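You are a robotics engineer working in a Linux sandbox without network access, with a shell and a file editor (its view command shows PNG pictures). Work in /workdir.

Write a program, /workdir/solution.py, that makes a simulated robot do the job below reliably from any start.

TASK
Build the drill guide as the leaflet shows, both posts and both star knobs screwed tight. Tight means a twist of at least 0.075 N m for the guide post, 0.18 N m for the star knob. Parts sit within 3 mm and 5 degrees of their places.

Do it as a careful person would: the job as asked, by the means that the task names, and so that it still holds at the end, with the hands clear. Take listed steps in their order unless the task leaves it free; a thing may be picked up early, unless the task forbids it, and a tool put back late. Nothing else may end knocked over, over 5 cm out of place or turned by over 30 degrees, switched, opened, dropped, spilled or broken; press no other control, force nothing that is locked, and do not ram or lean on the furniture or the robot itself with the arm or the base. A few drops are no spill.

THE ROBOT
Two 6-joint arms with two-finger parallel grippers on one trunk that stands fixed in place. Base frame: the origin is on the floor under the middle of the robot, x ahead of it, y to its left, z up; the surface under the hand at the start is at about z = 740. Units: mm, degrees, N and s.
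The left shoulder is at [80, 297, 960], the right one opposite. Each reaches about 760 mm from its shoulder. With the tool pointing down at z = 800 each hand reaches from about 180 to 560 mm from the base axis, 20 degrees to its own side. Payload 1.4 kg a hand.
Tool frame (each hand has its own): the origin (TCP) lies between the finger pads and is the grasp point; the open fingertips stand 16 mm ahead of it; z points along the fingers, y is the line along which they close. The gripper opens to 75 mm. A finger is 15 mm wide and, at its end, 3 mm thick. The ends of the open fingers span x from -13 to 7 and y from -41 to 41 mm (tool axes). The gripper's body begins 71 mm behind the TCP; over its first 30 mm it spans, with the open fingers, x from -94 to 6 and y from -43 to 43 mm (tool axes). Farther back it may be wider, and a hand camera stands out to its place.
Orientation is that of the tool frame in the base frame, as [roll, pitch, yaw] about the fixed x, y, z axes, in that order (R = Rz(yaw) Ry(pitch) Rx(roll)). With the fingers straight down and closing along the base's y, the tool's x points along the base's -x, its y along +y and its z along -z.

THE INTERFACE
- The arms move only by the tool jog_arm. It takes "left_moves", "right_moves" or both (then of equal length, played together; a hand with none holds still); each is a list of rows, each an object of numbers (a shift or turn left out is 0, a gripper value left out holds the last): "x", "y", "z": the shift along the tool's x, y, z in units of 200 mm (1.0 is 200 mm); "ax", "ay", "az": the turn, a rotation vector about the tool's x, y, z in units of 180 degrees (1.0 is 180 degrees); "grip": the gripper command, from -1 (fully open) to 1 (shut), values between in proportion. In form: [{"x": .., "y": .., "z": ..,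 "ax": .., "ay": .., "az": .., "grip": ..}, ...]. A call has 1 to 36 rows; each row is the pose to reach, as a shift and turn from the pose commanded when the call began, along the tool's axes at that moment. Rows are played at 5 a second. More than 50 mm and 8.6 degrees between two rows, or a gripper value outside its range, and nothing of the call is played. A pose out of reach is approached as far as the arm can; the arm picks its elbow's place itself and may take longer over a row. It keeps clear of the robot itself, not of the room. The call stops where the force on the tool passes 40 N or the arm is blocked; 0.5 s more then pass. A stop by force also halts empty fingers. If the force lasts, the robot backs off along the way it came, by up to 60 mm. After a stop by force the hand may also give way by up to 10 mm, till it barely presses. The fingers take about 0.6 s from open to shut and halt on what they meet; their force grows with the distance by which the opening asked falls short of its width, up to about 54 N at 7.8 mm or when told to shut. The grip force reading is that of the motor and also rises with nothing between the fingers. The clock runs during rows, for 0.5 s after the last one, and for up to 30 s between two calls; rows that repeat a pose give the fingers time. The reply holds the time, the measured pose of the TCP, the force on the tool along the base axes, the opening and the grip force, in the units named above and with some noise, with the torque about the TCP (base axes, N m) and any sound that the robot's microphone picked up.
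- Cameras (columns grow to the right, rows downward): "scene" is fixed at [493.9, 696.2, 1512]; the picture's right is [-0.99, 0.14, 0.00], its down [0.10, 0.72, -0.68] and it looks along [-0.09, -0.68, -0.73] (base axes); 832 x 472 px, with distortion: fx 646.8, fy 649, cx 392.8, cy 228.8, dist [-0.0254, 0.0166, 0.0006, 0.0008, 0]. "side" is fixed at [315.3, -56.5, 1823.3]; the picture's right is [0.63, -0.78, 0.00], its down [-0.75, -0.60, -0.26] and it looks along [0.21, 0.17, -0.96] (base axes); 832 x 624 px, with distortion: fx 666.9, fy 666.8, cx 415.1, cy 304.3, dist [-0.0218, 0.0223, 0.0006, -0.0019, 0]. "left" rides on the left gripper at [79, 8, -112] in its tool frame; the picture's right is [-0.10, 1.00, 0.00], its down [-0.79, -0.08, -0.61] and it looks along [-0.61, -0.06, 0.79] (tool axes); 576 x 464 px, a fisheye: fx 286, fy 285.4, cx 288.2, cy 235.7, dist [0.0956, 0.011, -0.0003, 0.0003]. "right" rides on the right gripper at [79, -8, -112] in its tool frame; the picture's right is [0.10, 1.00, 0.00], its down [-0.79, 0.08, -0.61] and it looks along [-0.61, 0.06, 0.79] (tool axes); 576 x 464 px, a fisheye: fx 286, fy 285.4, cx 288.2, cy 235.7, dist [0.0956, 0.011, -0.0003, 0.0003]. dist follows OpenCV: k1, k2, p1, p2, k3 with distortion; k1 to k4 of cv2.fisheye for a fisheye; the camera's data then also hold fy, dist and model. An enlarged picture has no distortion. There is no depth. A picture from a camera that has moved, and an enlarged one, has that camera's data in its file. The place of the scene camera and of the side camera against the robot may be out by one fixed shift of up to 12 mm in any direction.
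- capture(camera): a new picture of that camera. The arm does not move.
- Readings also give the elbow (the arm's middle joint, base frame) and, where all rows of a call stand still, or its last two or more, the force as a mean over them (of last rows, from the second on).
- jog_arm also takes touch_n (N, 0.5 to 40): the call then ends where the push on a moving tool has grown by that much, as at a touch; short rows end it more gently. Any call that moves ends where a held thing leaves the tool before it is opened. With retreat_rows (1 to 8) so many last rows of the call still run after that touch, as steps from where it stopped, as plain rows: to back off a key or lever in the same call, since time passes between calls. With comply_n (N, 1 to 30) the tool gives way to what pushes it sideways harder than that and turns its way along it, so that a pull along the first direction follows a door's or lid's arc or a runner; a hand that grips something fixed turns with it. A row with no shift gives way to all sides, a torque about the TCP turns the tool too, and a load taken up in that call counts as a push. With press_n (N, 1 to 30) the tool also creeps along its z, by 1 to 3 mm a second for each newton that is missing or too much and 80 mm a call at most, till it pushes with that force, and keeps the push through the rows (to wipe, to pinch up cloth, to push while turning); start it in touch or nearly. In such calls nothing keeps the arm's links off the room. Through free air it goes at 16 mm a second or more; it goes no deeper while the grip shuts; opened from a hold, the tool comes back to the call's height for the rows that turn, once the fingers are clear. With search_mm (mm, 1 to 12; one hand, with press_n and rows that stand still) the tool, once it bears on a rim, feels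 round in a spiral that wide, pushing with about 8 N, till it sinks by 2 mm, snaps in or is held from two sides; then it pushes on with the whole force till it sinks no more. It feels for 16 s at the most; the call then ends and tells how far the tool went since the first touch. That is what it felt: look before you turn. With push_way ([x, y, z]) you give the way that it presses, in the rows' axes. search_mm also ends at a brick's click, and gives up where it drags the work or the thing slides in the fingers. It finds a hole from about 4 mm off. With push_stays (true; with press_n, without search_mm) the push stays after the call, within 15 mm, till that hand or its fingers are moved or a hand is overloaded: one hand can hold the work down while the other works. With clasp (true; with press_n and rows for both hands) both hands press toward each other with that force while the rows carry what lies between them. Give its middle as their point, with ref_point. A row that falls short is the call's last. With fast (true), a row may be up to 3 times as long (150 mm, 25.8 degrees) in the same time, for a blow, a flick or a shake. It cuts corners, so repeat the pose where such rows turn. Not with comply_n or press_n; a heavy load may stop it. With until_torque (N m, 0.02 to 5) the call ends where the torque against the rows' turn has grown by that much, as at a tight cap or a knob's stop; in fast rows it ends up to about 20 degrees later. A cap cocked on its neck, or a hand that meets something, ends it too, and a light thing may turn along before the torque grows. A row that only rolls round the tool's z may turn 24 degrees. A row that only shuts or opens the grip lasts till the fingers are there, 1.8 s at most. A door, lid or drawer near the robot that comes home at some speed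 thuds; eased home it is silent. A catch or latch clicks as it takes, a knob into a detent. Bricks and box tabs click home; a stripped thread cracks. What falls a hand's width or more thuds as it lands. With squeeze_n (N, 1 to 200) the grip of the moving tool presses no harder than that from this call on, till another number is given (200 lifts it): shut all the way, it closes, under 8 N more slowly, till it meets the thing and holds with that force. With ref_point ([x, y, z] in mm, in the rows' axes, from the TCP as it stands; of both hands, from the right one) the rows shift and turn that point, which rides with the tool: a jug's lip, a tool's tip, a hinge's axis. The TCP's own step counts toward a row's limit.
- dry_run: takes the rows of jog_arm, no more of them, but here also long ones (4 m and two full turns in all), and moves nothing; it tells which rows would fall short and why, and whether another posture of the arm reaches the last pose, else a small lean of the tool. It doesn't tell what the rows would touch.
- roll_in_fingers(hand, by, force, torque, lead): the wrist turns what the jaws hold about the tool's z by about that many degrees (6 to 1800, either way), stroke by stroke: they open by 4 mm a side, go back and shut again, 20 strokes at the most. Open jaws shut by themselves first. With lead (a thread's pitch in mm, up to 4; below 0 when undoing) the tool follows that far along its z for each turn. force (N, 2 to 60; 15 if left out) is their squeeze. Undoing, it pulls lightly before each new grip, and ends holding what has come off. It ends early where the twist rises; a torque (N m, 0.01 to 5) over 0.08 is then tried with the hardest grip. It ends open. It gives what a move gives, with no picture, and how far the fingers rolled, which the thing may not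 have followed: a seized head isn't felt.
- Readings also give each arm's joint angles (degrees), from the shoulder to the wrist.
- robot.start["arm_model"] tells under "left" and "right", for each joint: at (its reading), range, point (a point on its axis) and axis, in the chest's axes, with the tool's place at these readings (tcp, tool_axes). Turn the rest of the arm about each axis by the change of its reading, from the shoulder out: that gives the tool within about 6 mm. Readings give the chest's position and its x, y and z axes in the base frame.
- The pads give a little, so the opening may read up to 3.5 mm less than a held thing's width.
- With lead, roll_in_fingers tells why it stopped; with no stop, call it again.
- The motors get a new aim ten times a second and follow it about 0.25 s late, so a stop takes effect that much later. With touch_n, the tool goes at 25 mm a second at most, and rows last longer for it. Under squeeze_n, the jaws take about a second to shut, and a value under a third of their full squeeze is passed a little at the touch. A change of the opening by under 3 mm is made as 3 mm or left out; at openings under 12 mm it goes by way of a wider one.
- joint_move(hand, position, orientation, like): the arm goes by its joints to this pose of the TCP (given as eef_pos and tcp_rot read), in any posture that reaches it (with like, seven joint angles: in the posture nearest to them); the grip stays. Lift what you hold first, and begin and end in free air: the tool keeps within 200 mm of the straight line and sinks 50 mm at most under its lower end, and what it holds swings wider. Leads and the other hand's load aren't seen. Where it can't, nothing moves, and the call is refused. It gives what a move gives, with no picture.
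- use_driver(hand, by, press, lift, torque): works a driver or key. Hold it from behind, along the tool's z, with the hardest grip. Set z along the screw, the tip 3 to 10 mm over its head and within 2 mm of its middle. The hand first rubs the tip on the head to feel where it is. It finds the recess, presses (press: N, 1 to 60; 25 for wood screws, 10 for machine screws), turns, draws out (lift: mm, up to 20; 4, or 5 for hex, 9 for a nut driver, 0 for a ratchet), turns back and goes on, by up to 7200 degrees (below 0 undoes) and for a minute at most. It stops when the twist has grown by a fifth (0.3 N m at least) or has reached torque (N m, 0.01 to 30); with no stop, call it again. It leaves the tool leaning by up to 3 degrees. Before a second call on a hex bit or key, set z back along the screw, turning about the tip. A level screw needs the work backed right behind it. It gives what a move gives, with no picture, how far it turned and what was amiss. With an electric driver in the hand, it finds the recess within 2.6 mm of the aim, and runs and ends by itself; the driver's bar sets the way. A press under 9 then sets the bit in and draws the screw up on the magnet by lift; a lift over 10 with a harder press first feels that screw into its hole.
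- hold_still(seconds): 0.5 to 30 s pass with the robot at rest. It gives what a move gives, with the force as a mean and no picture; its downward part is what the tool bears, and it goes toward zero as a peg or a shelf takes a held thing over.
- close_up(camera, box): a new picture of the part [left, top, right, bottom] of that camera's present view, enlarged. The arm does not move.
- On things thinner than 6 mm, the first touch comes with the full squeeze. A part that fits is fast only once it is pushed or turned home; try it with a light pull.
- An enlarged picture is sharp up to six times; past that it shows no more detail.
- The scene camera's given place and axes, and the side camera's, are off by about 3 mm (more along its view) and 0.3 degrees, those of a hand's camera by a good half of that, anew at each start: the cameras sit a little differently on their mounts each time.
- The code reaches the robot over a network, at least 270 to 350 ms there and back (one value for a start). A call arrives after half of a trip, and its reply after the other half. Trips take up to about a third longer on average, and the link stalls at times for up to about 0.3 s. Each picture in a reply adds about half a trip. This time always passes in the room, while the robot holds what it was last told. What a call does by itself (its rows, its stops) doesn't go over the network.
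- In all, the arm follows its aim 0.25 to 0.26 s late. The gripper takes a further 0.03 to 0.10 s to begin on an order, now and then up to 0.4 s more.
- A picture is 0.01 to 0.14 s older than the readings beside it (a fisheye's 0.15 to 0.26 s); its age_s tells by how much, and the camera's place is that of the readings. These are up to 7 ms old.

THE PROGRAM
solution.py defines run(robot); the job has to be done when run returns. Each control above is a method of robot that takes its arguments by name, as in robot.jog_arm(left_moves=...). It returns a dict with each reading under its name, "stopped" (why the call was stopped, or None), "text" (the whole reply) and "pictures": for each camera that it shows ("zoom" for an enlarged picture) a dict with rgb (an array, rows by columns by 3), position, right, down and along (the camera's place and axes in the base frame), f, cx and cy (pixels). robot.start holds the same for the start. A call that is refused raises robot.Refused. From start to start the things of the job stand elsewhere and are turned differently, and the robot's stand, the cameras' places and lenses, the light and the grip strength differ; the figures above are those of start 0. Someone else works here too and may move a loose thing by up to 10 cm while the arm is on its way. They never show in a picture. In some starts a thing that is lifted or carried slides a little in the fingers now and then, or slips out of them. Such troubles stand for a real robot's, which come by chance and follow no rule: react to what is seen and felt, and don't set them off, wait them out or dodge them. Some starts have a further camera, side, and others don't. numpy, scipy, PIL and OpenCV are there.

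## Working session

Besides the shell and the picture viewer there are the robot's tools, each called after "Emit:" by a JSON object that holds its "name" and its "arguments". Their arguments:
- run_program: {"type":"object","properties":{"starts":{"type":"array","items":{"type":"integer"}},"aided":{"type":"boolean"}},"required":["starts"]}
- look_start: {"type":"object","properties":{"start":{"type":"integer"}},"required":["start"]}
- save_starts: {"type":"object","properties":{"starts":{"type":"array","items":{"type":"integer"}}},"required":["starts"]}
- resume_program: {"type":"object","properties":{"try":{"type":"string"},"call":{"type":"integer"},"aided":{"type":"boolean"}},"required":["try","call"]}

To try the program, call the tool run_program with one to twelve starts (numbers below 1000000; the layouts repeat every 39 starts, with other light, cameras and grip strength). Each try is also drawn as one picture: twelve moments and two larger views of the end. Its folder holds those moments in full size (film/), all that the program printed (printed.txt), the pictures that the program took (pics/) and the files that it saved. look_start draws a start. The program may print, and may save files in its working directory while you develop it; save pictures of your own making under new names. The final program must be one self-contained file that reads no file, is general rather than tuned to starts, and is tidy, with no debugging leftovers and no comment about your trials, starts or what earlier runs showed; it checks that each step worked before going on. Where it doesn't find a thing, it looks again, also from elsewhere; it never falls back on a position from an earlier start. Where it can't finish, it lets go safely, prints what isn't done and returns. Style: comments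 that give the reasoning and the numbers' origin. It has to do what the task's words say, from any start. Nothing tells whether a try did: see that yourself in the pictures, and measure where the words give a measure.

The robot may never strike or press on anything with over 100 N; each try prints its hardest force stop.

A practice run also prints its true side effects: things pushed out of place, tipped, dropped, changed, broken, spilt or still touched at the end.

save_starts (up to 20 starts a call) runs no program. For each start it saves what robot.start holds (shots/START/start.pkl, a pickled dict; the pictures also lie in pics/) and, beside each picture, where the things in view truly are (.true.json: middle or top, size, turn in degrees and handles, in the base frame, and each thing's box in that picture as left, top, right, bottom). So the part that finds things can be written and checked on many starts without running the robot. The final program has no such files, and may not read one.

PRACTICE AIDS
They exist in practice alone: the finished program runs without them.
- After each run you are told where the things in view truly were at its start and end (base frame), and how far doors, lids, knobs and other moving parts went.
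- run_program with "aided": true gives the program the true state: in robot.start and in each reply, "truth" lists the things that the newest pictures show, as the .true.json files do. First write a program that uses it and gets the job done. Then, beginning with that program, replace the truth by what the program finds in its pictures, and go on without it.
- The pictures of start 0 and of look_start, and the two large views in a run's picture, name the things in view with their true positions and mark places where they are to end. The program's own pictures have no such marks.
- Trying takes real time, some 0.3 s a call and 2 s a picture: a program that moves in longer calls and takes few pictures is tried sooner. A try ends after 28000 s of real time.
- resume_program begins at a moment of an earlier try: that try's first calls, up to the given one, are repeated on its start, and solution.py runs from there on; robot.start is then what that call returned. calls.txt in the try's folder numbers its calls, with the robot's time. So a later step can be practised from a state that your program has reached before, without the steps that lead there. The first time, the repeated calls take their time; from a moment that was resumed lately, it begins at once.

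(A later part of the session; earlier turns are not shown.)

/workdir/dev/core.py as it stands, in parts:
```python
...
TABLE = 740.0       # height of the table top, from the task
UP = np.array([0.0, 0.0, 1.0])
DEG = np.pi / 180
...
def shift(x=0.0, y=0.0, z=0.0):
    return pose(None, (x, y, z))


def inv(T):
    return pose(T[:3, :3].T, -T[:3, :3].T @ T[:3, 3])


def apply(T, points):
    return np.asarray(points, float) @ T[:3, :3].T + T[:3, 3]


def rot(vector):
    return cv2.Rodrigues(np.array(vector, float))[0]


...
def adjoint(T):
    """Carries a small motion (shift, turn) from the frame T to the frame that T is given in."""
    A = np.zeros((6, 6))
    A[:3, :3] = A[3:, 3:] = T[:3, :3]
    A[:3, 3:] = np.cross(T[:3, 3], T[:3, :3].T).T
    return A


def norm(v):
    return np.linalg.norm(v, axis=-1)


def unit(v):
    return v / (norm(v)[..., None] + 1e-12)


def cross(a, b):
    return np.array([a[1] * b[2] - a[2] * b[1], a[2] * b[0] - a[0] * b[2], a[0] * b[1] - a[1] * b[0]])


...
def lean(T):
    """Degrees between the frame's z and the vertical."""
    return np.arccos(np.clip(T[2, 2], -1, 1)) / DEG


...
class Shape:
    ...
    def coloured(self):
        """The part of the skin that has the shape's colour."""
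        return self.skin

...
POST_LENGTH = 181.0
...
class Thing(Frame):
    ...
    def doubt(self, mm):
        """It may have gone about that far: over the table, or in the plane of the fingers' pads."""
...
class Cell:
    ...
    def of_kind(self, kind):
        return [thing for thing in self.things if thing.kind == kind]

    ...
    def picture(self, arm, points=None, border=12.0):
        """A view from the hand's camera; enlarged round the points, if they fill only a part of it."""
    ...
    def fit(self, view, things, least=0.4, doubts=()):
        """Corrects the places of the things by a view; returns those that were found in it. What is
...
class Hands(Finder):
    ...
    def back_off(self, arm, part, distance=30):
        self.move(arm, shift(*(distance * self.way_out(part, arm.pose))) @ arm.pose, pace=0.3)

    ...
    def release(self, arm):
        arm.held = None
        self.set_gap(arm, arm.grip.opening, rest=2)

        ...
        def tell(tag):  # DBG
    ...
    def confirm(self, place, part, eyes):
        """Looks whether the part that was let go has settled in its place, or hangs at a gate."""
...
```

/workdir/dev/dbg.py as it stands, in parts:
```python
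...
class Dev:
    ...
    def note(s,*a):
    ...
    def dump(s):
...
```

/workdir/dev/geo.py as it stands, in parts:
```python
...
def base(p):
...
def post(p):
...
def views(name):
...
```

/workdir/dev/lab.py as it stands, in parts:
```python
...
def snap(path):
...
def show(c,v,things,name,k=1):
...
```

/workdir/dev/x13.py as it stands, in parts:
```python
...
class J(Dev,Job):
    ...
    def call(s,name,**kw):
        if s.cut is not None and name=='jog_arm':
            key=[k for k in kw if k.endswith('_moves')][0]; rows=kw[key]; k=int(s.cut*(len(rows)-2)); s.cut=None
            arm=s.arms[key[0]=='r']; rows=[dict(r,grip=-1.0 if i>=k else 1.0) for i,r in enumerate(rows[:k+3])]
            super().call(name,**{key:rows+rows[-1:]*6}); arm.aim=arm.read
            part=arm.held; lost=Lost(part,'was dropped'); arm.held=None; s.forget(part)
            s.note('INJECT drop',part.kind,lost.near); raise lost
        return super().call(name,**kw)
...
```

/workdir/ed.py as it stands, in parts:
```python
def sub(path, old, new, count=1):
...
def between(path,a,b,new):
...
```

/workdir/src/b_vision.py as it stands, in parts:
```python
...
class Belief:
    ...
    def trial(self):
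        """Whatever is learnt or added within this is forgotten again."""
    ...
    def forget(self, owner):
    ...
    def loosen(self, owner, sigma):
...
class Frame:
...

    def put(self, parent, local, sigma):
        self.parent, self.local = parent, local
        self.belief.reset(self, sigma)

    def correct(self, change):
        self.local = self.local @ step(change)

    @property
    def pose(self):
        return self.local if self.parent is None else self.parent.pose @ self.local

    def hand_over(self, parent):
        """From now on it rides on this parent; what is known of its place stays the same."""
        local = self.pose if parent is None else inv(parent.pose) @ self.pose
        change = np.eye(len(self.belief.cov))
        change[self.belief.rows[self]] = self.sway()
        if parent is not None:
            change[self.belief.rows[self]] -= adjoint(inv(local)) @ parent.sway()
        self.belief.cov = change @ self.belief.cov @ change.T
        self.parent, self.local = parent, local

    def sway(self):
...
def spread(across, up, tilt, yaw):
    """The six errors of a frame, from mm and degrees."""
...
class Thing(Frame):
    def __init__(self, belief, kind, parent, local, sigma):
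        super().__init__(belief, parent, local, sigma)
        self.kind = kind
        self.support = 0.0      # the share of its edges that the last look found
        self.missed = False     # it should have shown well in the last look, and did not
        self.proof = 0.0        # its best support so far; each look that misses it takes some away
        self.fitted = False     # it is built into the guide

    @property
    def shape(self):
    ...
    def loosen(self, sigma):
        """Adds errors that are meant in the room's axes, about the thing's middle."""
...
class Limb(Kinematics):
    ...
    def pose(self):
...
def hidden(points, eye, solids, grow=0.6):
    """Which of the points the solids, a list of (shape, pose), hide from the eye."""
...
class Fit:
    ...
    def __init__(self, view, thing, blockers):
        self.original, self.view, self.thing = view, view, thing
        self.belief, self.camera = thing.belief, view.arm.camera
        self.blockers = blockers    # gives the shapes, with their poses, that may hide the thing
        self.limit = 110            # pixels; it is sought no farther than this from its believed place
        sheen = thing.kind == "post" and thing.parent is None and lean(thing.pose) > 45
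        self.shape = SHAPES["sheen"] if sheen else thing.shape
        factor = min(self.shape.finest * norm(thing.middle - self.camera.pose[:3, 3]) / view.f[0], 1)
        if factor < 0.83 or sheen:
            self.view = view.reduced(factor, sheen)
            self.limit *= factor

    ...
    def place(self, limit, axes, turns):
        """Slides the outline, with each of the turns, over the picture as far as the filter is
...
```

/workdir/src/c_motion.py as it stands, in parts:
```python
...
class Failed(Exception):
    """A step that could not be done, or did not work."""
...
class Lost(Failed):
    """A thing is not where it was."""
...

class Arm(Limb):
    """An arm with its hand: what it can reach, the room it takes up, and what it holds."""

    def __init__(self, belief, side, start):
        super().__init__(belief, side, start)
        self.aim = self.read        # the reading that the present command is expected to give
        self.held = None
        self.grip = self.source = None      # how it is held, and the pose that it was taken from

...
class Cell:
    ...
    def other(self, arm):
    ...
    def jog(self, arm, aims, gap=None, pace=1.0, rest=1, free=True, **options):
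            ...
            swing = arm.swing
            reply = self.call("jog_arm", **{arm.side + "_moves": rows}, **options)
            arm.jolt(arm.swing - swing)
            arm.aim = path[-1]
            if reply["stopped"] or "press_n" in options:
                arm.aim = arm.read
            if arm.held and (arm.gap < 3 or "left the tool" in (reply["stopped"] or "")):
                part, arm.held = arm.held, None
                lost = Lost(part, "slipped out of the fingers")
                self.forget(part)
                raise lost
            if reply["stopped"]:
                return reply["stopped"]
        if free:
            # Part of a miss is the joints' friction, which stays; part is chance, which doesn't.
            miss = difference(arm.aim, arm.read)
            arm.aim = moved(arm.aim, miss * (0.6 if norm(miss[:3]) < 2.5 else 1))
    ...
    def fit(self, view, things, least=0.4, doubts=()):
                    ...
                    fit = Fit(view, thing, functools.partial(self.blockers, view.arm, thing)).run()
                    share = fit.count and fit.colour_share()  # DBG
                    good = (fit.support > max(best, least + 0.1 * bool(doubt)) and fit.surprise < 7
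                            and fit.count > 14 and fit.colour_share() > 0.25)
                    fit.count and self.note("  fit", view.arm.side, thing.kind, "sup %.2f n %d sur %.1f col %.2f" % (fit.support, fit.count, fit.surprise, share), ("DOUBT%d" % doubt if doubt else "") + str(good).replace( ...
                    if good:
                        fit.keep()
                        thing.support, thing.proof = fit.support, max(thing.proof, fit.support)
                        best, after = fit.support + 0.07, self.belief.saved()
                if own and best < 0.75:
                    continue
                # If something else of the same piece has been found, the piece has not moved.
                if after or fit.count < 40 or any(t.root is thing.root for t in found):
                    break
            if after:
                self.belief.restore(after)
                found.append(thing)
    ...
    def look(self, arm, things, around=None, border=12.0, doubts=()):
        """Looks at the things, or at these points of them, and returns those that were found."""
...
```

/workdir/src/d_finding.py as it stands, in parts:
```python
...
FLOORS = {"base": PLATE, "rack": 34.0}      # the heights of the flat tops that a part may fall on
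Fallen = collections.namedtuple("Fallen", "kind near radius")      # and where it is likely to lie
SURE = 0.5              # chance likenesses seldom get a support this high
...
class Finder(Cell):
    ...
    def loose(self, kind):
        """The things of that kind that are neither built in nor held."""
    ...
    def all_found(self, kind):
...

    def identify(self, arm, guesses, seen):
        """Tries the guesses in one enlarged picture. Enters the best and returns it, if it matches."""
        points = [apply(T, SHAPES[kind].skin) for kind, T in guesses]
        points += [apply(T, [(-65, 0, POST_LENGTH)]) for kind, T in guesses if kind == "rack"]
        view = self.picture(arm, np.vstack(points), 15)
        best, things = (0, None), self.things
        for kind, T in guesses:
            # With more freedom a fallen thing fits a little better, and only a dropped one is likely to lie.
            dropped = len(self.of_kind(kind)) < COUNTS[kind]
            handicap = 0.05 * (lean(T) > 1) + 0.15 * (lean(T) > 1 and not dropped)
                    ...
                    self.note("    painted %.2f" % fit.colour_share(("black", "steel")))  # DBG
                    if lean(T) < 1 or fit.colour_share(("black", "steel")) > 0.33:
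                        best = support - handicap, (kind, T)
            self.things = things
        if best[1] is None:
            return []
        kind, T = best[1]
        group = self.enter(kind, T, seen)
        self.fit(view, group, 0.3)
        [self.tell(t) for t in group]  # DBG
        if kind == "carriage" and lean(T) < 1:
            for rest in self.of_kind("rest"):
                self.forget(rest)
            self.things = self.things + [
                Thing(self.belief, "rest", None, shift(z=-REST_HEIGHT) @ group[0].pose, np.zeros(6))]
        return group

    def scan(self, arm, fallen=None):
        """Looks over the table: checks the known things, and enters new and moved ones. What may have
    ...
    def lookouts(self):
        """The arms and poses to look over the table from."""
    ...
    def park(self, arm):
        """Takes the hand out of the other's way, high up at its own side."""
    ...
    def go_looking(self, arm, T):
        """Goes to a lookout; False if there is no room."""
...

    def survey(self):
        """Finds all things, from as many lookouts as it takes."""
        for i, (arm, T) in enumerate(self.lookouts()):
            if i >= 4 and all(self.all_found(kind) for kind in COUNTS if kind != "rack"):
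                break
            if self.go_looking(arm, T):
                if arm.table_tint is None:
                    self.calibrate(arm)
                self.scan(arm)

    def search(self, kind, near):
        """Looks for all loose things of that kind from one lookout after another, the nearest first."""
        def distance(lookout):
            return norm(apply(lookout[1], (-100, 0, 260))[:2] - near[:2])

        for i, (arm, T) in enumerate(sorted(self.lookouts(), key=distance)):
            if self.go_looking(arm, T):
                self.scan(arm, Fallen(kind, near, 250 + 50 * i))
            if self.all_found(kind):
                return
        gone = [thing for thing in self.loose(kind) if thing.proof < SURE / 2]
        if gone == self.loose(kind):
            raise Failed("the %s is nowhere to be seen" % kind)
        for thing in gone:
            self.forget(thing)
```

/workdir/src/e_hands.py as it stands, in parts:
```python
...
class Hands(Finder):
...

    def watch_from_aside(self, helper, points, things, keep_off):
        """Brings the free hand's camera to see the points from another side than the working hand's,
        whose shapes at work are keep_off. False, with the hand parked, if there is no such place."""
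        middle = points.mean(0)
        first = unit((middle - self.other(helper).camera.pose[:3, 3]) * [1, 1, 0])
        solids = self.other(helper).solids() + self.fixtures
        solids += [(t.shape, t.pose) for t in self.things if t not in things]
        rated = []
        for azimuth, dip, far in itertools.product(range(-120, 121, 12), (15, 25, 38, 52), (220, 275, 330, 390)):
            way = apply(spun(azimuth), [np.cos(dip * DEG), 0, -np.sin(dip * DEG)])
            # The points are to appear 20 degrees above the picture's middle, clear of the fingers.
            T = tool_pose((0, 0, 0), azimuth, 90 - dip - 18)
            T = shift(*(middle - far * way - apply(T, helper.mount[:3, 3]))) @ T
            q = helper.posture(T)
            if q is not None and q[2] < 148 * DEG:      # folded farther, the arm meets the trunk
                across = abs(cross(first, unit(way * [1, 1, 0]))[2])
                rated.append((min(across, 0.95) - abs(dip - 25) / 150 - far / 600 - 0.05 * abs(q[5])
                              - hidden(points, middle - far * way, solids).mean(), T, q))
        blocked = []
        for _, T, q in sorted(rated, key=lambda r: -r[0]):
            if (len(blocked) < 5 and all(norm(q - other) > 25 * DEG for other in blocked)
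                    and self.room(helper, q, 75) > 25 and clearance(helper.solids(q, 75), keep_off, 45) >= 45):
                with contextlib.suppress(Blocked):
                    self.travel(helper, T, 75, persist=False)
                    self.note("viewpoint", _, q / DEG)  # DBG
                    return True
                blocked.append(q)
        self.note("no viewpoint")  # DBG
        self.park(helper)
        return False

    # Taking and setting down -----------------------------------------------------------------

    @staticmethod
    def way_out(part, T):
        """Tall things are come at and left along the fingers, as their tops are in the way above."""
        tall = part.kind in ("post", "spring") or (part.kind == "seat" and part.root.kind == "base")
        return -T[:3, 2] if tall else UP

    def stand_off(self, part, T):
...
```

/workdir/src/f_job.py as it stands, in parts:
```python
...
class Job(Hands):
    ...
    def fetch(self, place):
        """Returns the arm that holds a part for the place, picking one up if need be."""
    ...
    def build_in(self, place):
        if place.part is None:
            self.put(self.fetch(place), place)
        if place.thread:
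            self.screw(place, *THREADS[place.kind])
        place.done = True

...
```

View /workdir/pics/m.png

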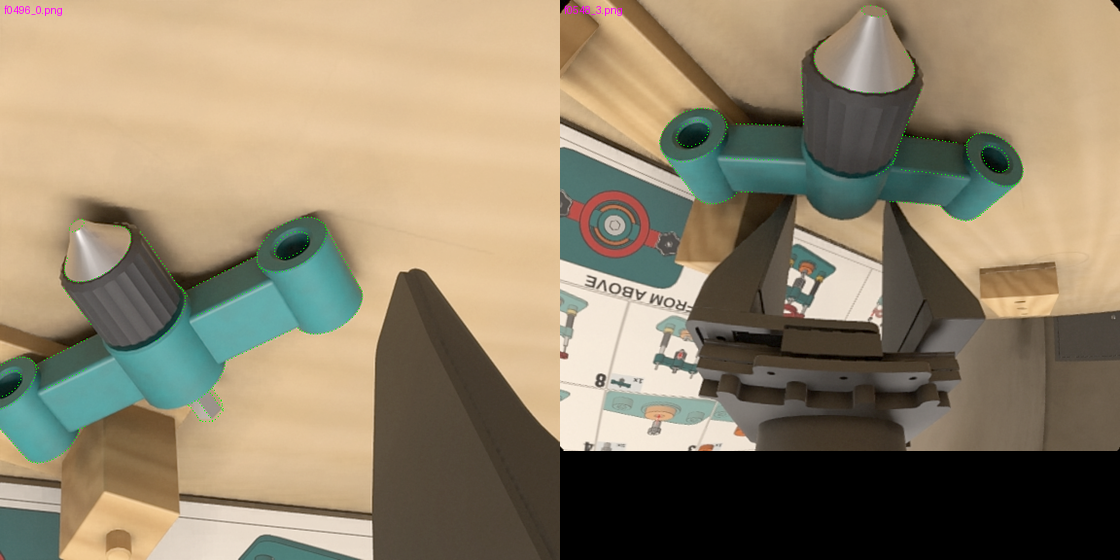

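```bash
cd /workdir && cp -r src src_v7 && cat > /tmp/e2.py <<'EOF'
from ed import *
sub('d_finding.py','''    def identify(self, arm, guesses, seen):
''','''    def propped(self, post, eye):
        """The flanks of a fallen post tell only the plane that it shares with the eye. Yields its poses
        at rest in that plane, one after another along it, with its ends on whatever is there."""
        along = unit(post.pose[:3, 2] - (eye - post.middle) * post.pose[2, 2] / (eye - post.middle)[2])
        rise = eye - post.middle - along * ((eye - post.middle) @ along)
        rise /= rise[2]
        middle = post.middle + rise * (TABLE + 6 - post.middle[2])
        runs, heights = np.arange(-140, 141, 4), np.arange(0, 48, 2)
        points = middle + runs[:, None, None] * along + heights[:, None] * rise
        low = [(t.shape, t.pose) for t in self.things if t is not post and t.middle[2] < TABLE + 33]
        covered = hidden(points.reshape(-1, 3), middle + 2000 * UP, low, 5).reshape(len(runs), -1)
        floor = (covered * (heights + 2)).max(1)
        for run in range(-48, 49, 12):
            under = np.abs(runs - run) < POST_LENGTH / 2
            height, slope = min(((floor - slope * (runs - run))[under].max(), slope) for slope in np.linspace(-0.5, 0.5, 51))
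            axis = unit(along + slope * rise)
            level = unit(cross(UP, axis))
            yield pose(np.c_[level, cross(axis, level), axis], middle + run * along + height * rise - POST_LENGTH / 2 * axis)

    def reconsider(self, arm, part):
        """A lying part looks much the same end for end, and a post also when it leans on something.
        Keeps the likeness that fits a new picture best; False if none fits."""
        poses = [part.pose] + list(self.propped(part, part.found_from) if part.kind == "post" else ())
        ends = part.shape.coloured[:, 2]
        poses += [T @ shift(z=ends.min() + ends.max()) @ pose(rot([np.pi, 0, 0])) for T in poses]
        view = self.picture(arm, apply(part.pose, part.shape.skin), 45 if part.kind == "post" else 30)

        def support(T):
            part.put(None, T, np.zeros(6))
            part.loosen(spread(4, 3, 2, 2))
            return part.support if self.fit(view, [part], 0.3) else 0

        supports = []
        for T in poses:
            with self.belief.trial():
                supports.append(support(T))
        self.note("  likenesses", supports)  # DBG
        return any(supports) and support(poses[np.argmax(supports)]) > 0

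    def identify(self, arm, guesses, seen):
''')
sub('d_finding.py','''        self.fit(view, group, 0.3)
        [self.tell(t) for t in group]  # DBG
''','''        self.fit(view, group, 0.3)
        group[0].found_from = arm.camera.pose[:3, 3]
        if group[0].lies:
            self.reconsider(arm, group[0])
        [self.tell(t) for t in group]  # DBG
''')
sub('b_vision.py','''        self.fitted = False     # it is built into the guide
''','''        self.fitted = False     # it is built into the guide
        self.found_from = None  # where the camera was that first showed it
''')
sub('b_vision.py','''    @property
    def root(self):
''','''    @property
    def lies(self):
        return self.parent is None and abs(lean(self.pose) - 90) < 45

    @property
    def root(self):
''')
sub('b_vision.py','''thing.kind == "post" and thing.parent is None and lean(thing.pose) > 45''','''thing.kind == "post" and thing.lies''')
EOF
PYTHONPATH=. python3 /tmp/e2.py && ./build.sh && ls runs/032_start32/snap runs/032_start43/snap | tr '\n' ' '; cat > /tmp/t16.py <<'EOF'
import sys; sys.path.insert(0,'/workdir/dev')
from lab import *
import time
eye=None
for f in sys.argv[1:]:
    c,arm,v,th,a,k=snap(f); c.note=lambda *a: print('  ',np.round(a[1],2)) if 'liken' in a[0] else None
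    t=[t for t in c.of_kind('post') if t.lies][0]
    if f.endswith('!'): pass
    t.found_from=eye if eye is not None else arm.camera.pose[:3,3]
    if eye is None: c.fit(v,th,*a,**k); eye=t.found_from
    t0=time.time(); s0=t.support; c.reconsider(arm,t); print(f,s0,t.support,t.middle,lean(t.pose),time.time()-t0); show(c,v,[t],'f'+f[-10:-4])
EOF
```

```text
runs/032_start32/snap: 0116_0.pkl 0121_1.pkl 0124_2.pkl 0124_3.pkl 0211_0.pkl 0219_1.pkl 0220_2.pkl 0221_3.pkl 0239_0.pkl 0242_1.pkl 0243_2.pkl 0244_3.pkl 0282_0.pkl 0285_1.pkl 0286_2.pkl 0287_3.pkl 0291_0.pkl 0294_1.pkl 0295_2.pkl 0296_3.pkl 0299_0.pkl 0302_1.pkl 0303_2.pkl 0304_3.pkl 0307_0.pkl 0310_1.pkl 0311_2.pkl 0312_3.pkl 0321_0.pkl 0322_1.pkl 0323_2.pkl 0324_3.pkl 0331_0.pkl 0332_1.pkl 0333_2.pkl 0334_3.pkl  runs/032_start43/snap: 0053_0.pkl 0054_1.pkl 0055_2.pkl 0056_3.pkl 0238_0.pkl 0241_1.pkl 0244_2.pkl 0244_3.pkl 0257_0.pkl 0258_1.pkl 0258_2.pkl 0259_3.pkl 0261_0.pkl 0264_1.pkl 0265_2.pkl 0266_3.pkl 0268_0.pkl 0271_1.pkl 0272_2.pkl 0273_3.pkl 0275_0.pkl 0278_1.pkl 0279_2.pkl 0280_3.pkl 0282_0.pkl 0285_1.pkl 0286_2.pkl 0287_3.pkl 0294_0.pkl 0297_1.pkl 0298_2.pkl 0299_3.pkl 0301_0.pkl 0304_1.pkl 0305_2.pkl 
```

```bash
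cd /workdir && python3 /tmp/t16.py 032_start43/snap/0261_0.pkl 032_start43/snap/0264_1.pkl 032_start43/snap/0266_3.pkl; python3 /tmp/t16.py 032_start32/snap/0239_0.pkl 032_start32/snap/0242_1.pkl 032_start32/snap/0244_3.pkl; python3 /tmp/t16.py 032_start32/snap/0291_0.pkl 032_start32/snap/0294_1.pkl; grep -E "TRUTH.*post|post believed" runs/032_start32/log.txt | tail -4
```

```text
   [0.49 0.49 0.54 0.6  0.61 0.6  0.5  0.49 0.42 0.35 0.42 0.52 0.56 0.53 0.51 0.46 0.46 0.38 0.34 0.  ]
032_start43/snap/0261_0.pkl 0.5193300923731885 0.6086594648068259 [428.1   55.15 772.1 ] 76.84268976042722 1.9628443717956543
   [0.61 0.44 0.5  0.61 0.67 0.64 0.64 0.65 0.63 0.   0.55 0.52 0.56 0.58 0.54 0.54 0.48 0.46 0.44 0.38]
032_start43/snap/0264_1.pkl 0.5193300923731885 0.6682696311729054 [428.55  57.18 767.84] 76.38050684929026 1.5362870693206787
   [0.39 0.43 0.49 0.55 0.62 0.56 0.57 0.34 0.34 0.31 0.37 0.5  0.53 0.55 0.55 0.48 0.45 0.43 0.39 0.32]
032_start43/snap/0266_3.pkl 0.30310843449969316 0.616510608885899 [428.16  59.   771.67] 77.59003567726326 1.1481213569641113
   [0.54 0.35 0.39 0.42 0.46 0.47 0.52 0.65 0.64 0.78 0.7  0.46 0.52 0.51 0.53 0.58 0.65 0.67 0.67 0.65]
032_start32/snap/0239_0.pkl 0.5152200327351854 0.7756795569321738 [516.14  59.99 766.32] 102.12061855180784 1.0708985328674316
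   [0.   0.   0.   0.   0.43 0.43 0.32 0.44 0.5  0.65 0.   0.38 0.31 0.34 0.43 0.59 0.   0.64 0.6  0.63]
032_start32/snap/0242_1.pkl 0.5152200327351854 0.6453083325339481 [508.33  43.42 773.41] 102.99852136615023 1.4406750202178955
   [0.   0.3  0.   0.   0.35 0.37 0.42 0.57 0.53 0.73 0.   0.   0.35 0.39 0.45 0.71 0.7  0.69 0.67 0.69]
032_start32/snap/0244_3.pkl 0.3464912033813987 0.729864586141592 [508.27  42.91 775.44] 105.30444911264205 1.0837280750274658
   [0.66 0.5  0.52 0.55 0.63 0.72 0.73 0.57 0.51 0.51 0.61 0.62 0.62 0.64 0.62 0.58 0.57 0.52 0.45 0.43]
032_start32/snap/0291_0.pkl 0.6450170491240301 0.7276609241904788 [515.9   59.48 768.29] 103.0999939240999 1.1843605041503906
   [0.   0.37 0.36 0.38 0.43 0.38 0.51 0.55 0.   0.   0.   0.   0.33 0.34 0.31 0.37 0.42 0.48 0.   0.  ]
032_start32/snap/0294_1.pkl 0.6450170491240301 0.5482423876731677 [506.4   37.64 769.71] 100.96903520005182 1.4835445880889893
138   196    post believed [609.24 262.1  836.93] foot 746.4 lean 0.2 true [607. 261. 836.] [746. 927.] 0 -17.0
141   201    post believed [607.62 261.97 883.74] foot 793.3 lean 1.4 true [605. 260. 884.] [793. 974.] 1 -17.0
191   335    TRUTH moved post [360. -62. 843.] tilt 0 yaw 61.0
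291   510    post believed [527.66  59.32 750.22] foot 750.5 lean 90.1 true [517.  57. 765.] [734. 795.] 104 -14.0
```

```bash
cd /workdir && cat > /tmp/e3.py <<'EOF'
from ed import *
import re
sub('b_vision.py','''        self.found_from = None  # where the camera was that first showed it
''','''        self.eye = None         # where the camera was that last showed it
''')
sub('c_motion.py','''                        best, after = fit.support + 0.07''','''                        thing.eye = view.arm.camera.pose[:3, 3]
                        best, after = fit.support + 0.07''')
sub('d_finding.py','''        group[0].found_from = arm.camera.pose[:3, 3]
''','')
sub('d_finding.py','''    def propped(self, post, eye):
        """The flanks of a fallen post tell only the plane that it shares with the eye. Yields its poses
        at rest in that plane, one after another along it, with its ends on whatever is there."""
        along = unit(post.pose[:3, 2] - (eye - post.middle) * post.pose[2, 2] / (eye - post.middle)[2])
        rise = eye - post.middle - along * ((eye - post.middle) @ along)
        rise /= rise[2]
''','''    def propped(self, post):
        """The flanks of a fallen post tell only the plane that it shares with the eye. Yields its poses
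        at rest in that plane, one after another along it, on the table or on whatever is there."""
        normal = cross(post.pose[:3, 2], post.eye - post.middle)
        along = unit(cross(normal, UP))
        rise = cross(along, normal) / cross(along, normal)[2]
''')
sub('d_finding.py','''self.propped(part, part.found_from)''','''self.propped(part)''')
sub('d_finding.py','''        """A lying part looks much the same end for end, and a post also when it leans on something.
        Keeps the likeness that fits a new picture best; False if none fits."""''','''        """A lying part looks much the same end for end, and a post also when it leans on something.
        Keeps the likeness that fits a new picture best."""''')
sub('d_finding.py','''        return any(supports) and support(poses[np.argmax(supports)]) > 0
''','''        support(poses[np.argmax(supports)])
''')
# move watch_from_aside into Finder
s=open('src/e_hands.py').read()
a=s.index('    def watch_from_aside('); b=s.index('    # Taking and setting down')
body=s[a:b]; open('src/e_hands.py','w').write(s[:a]+s[b:])
body=body.replace('''keep_off):
        """Brings the free hand's camera to see the points from another side than the working hand's,
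        whose shapes at work are keep_off. False, with the hand parked, if there is no such place."""
''','''keep_off, line=None):
        """Brings the free hand's camera to see the points from across a line: by default that of the other
        hand's view, whose shapes at work are keep_off. False, with the hand parked, if there is no such place."""
''').replace('''        first = unit((middle - self.other(helper).camera.pose[:3, 3]) * [1, 1, 0])
''','''        line = unit((middle - self.other(helper).camera.pose[:3, 3] if line is None else line) * [1, 1, 0])
''').replace('cross(first,','cross(line,')
sub('d_finding.py','''    def survey(self):''',body+'''    def look_across(self, post):
        """A fallen post may be 10 mm nearer to the eye than it seems, at either end. A look from its side tells."""
        ray, line = unit(post.eye - post.middle), post.pose[:3, 2]
        sigma = np.c_[np.r_[7 * ray, 0, 0, 0], np.r_[0, 0, 0, 5 * DEG * unit(cross(line, ray))], np.r_[4 * line, 0, 0, 0]]
        for arm in sorted(self.arms, key=lambda a: norm(a.shoulder - post.middle)):
            self.park(self.other(arm))
            if self.watch_from_aside(arm, apply(post.pose, post.shape.skin[::9]), [post], [], line):
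                self.belief.loosen(post, adjoint(inv(post.pose) @ shift(*post.middle)) @ sigma)
                self.look(arm, [t for t in self.things if t.kind in FLOORS] + [post], apply(post.pose, post.shape.skin), 40)
                self.tell(post)  # DBG
                return

    def survey(self):''')
between('d_finding.py','''        for i, (arm, T) in enumerate(sorted(self.lookouts(), key=distance)):''','''            self.forget(thing)''','''XXXX''') if 0 else None
sub('d_finding.py','''        for i, (arm, T) in enumerate(sorted(self.lookouts(), key=distance)):
            if self.go_looking(arm, T):
                self.scan(arm, Fallen(kind, near, 250 + 50 * i))
            if self.all_found(kind):
                return
        gone = [thing for thing in self.loose(kind) if thing.proof < SURE / 2]
        if gone == self.loose(kind):
            raise Failed("the %s is nowhere to be seen" % kind)
        for thing in gone:
            self.forget(thing)
''','''        # A fallen part that was missed may fit the same wrong pose again, so it is sought afresh.
        for thing in self.loose(kind):
            if thing.lies and not thing.proof:
                self.forget(thing)
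        for i, (arm, T) in enumerate(sorted(self.lookouts(), key=distance)):
            if self.go_looking(arm, T):
                self.scan(arm, Fallen(kind, near, 250 + 50 * i))
            if self.all_found(kind):
                break
        for thing in self.loose(kind):
            if thing.proof < SURE / 2:
                self.forget(thing)
            elif thing.lies and kind == "post":
                self.look_across(thing)
        if not self.loose(kind):
            raise Failed("the %s is nowhere to be seen" % kind)
''')
sub('d_finding.py','''            return norm(apply(lookout[1], (-100, 0, 260))[:2] - near[:2])
''','''            """With some chance in it, so that a search that is repeated gets other views."""
            return norm(apply(lookout[1], (-100, 0, 260))[:2] - near[:2]) + self.random.uniform(0, 80)
''')
EOF
PYTHONPATH=. python3 /tmp/e3.py && ./build.sh && sed -i 's/t.found_from=eye if eye is not None else arm.camera.pose\[:3,3\]/t.eye=arm.camera.pose[:3,3]/; s/eye=t.found_from/pass/' /tmp/t16.py && python3 /tmp/t16.py 032_start43/snap/0261_0.pkl 032_start43/snap/0268_0.pkl  032_start32/snap/0239_0.pkl 032_start32/snap/0291_0.pkl; sed -n '/def search/,$p' src/d_finding.py
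```

```text
   [0.49 0.32 0.34 0.38 0.46 0.46 0.51 0.53 0.57 0.56 0.42 0.37 0.39 0.48 0.49 0.47 0.59 0.59 0.54 0.49]
032_start43/snap/0261_0.pkl 0.5193300923731885 0.5949891794048531 [428.07  55.16 772.05] 76.90235917593142 2.180851697921753
   [0.52 0.34 0.39 0.41 0.47 0.46 0.55 0.55 0.57 0.53 0.43 0.39 0.42 0.45 0.48 0.53 0.59 0.59 0.54 0.49]
032_start43/snap/0268_0.pkl 0.5093995143918976 0.5919536731984454 [435.88  58.48 768.18] 76.17475718365836 2.172269821166992
   [0.54 0.65 0.66 0.64 0.64 0.57 0.52 0.51 0.51 0.47 0.7  0.78 0.64 0.62 0.52 0.47 0.44 0.41 0.38 0.33]
032_start32/snap/0239_0.pkl 0.5152200327351854 0.7765368301233212 [516.28  60.   766.16] 102.13622228197157 1.0207850933074951
   [0.66 0.43 0.44 0.52 0.57 0.58 0.64 0.65 0.63 0.59 0.61 0.52 0.53 0.61 0.75 0.76 0.64 0.56 0.52 0.51]
032_start32/snap/0291_0.pkl 0.6450170491240301 0.7559708381403022 [517.08  61.8  768.1 ] 103.81945849480145 1.164118766784668
    def search(self, kind, near):
        """Looks for all loose things of that kind from one lookout after another, the nearest first."""
        def distance(lookout):
            """With some chance in it, so that a search that is repeated gets other views."""
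            return norm(apply(lookout[1], (-100, 0, 260))[:2] - near[:2]) + self.random.uniform(0, 80)

        # A fallen part that was missed may fit the same wrong pose again, so it is sought afresh.
        for thing in self.loose(kind):
            if thing.lies and not thing.proof:
                self.forget(thing)
        for i, (arm, T) in enumerate(sorted(self.lookouts(), key=distance)):
            if self.go_looking(arm, T):
                self.scan(arm, Fallen(kind, near, 250 + 50 * i))
            if self.all_found(kind):
                break
        for thing in self.loose(kind):
            if thing.proof < SURE / 2:
                self.forget(thing)
            elif thing.lies and kind == "post":
                self.look_across(thing)
        if not self.loose(kind):
            raise Failed("the %s is nowhere to be seen" % kind)
```

```bash
cd /workdir && cat > /tmp/e4.py <<'EOF'
from ed import *
sub('d_finding.py','''        for thing in self.loose(kind):
            if thing.proof < SURE / 2:
                self.forget(thing)
            elif thing.lies and kind == "post":
                self.look_across(thing)
        if not self.loose(kind):
            raise Failed("the %s is nowhere to be seen" % kind)
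''','''        if all(thing.proof < SURE / 2 for thing in self.loose(kind)):
            raise Failed("the %s is nowhere to be seen" % kind)
        for thing in self.loose(kind):
            if thing.proof < SURE / 2:
                self.forget(thing)
            elif thing.lies and kind == "post":
                self.look_across(thing)
''')
sub('c_motion.py','''class Arm(Limb):''','''class Slipped(Lost):
    """A part has left the fingers."""


class Arm(Limb):''')
sub('c_motion.py','''lost = Lost(part, "slipped out of the fingers")''','''lost = Slipped(part, "slipped out of the fingers")''')
sub('f_job.py','''            self.put(self.fetch(place), place)
''','''            arm = self.fetch(place)
            try:
                self.put(arm, place)
            except Slipped as slip:
                if norm((slip.near - place.pose[:3, 3])[:2]) > 30:
                    raise
                # It fell right over its place, and may have gone in.
                part = Thing(self.belief, place.kind, place.base, place.local @ shift(z=place.thread), np.zeros(6))
                self.things = self.things + [part]
                self.release(arm)
                self.back_off(arm, part)
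                place.base.doubt(3)
                self.confirm(place, part, [arm])
''')
EOF
PYTHONPATH=. python3 /tmp/e4.py && sed -i "s/lost=Lost(part,'was dropped')/lost=Slipped(part,'was dropped')/" dev/x13.py && ./build.sh && python3 - <<'EOF'
import json
P={str(k):{"steps":[0,1,2,3],"drop":[2,3],"screw":[],"tries":6} for k in (32,43,41,44,45,46,47)}
P.update({str(k):{"steps":[2,3,8,9],"drop":[8,9],"screw":["post"],"tries":6} for k in (35,48,49)})
json.dump(P,open('dev/plans.json','w'))
EOF
cd dev && timeout 500 python3 sim.py 3 | tail -5
```

```text
3 ok 35s 360,0,90 Rl-1/10 |in l-1/10 v3 |bu l-5/20 v3 |po l-3/28 v3 sl10/160 v1 |po l-3/28 v2 sr10/160 v-1 |se l-0/28 v4 |se l-1/28 v3 |sp l-1/20 v4 |sp l-2/28 v4 |ca r-5/36 v4 |yo r-2/10 v4 |kn r-2/20 v4 sl10/140 v3 |kn r-1/10 v4 sr10/140 v-3
```

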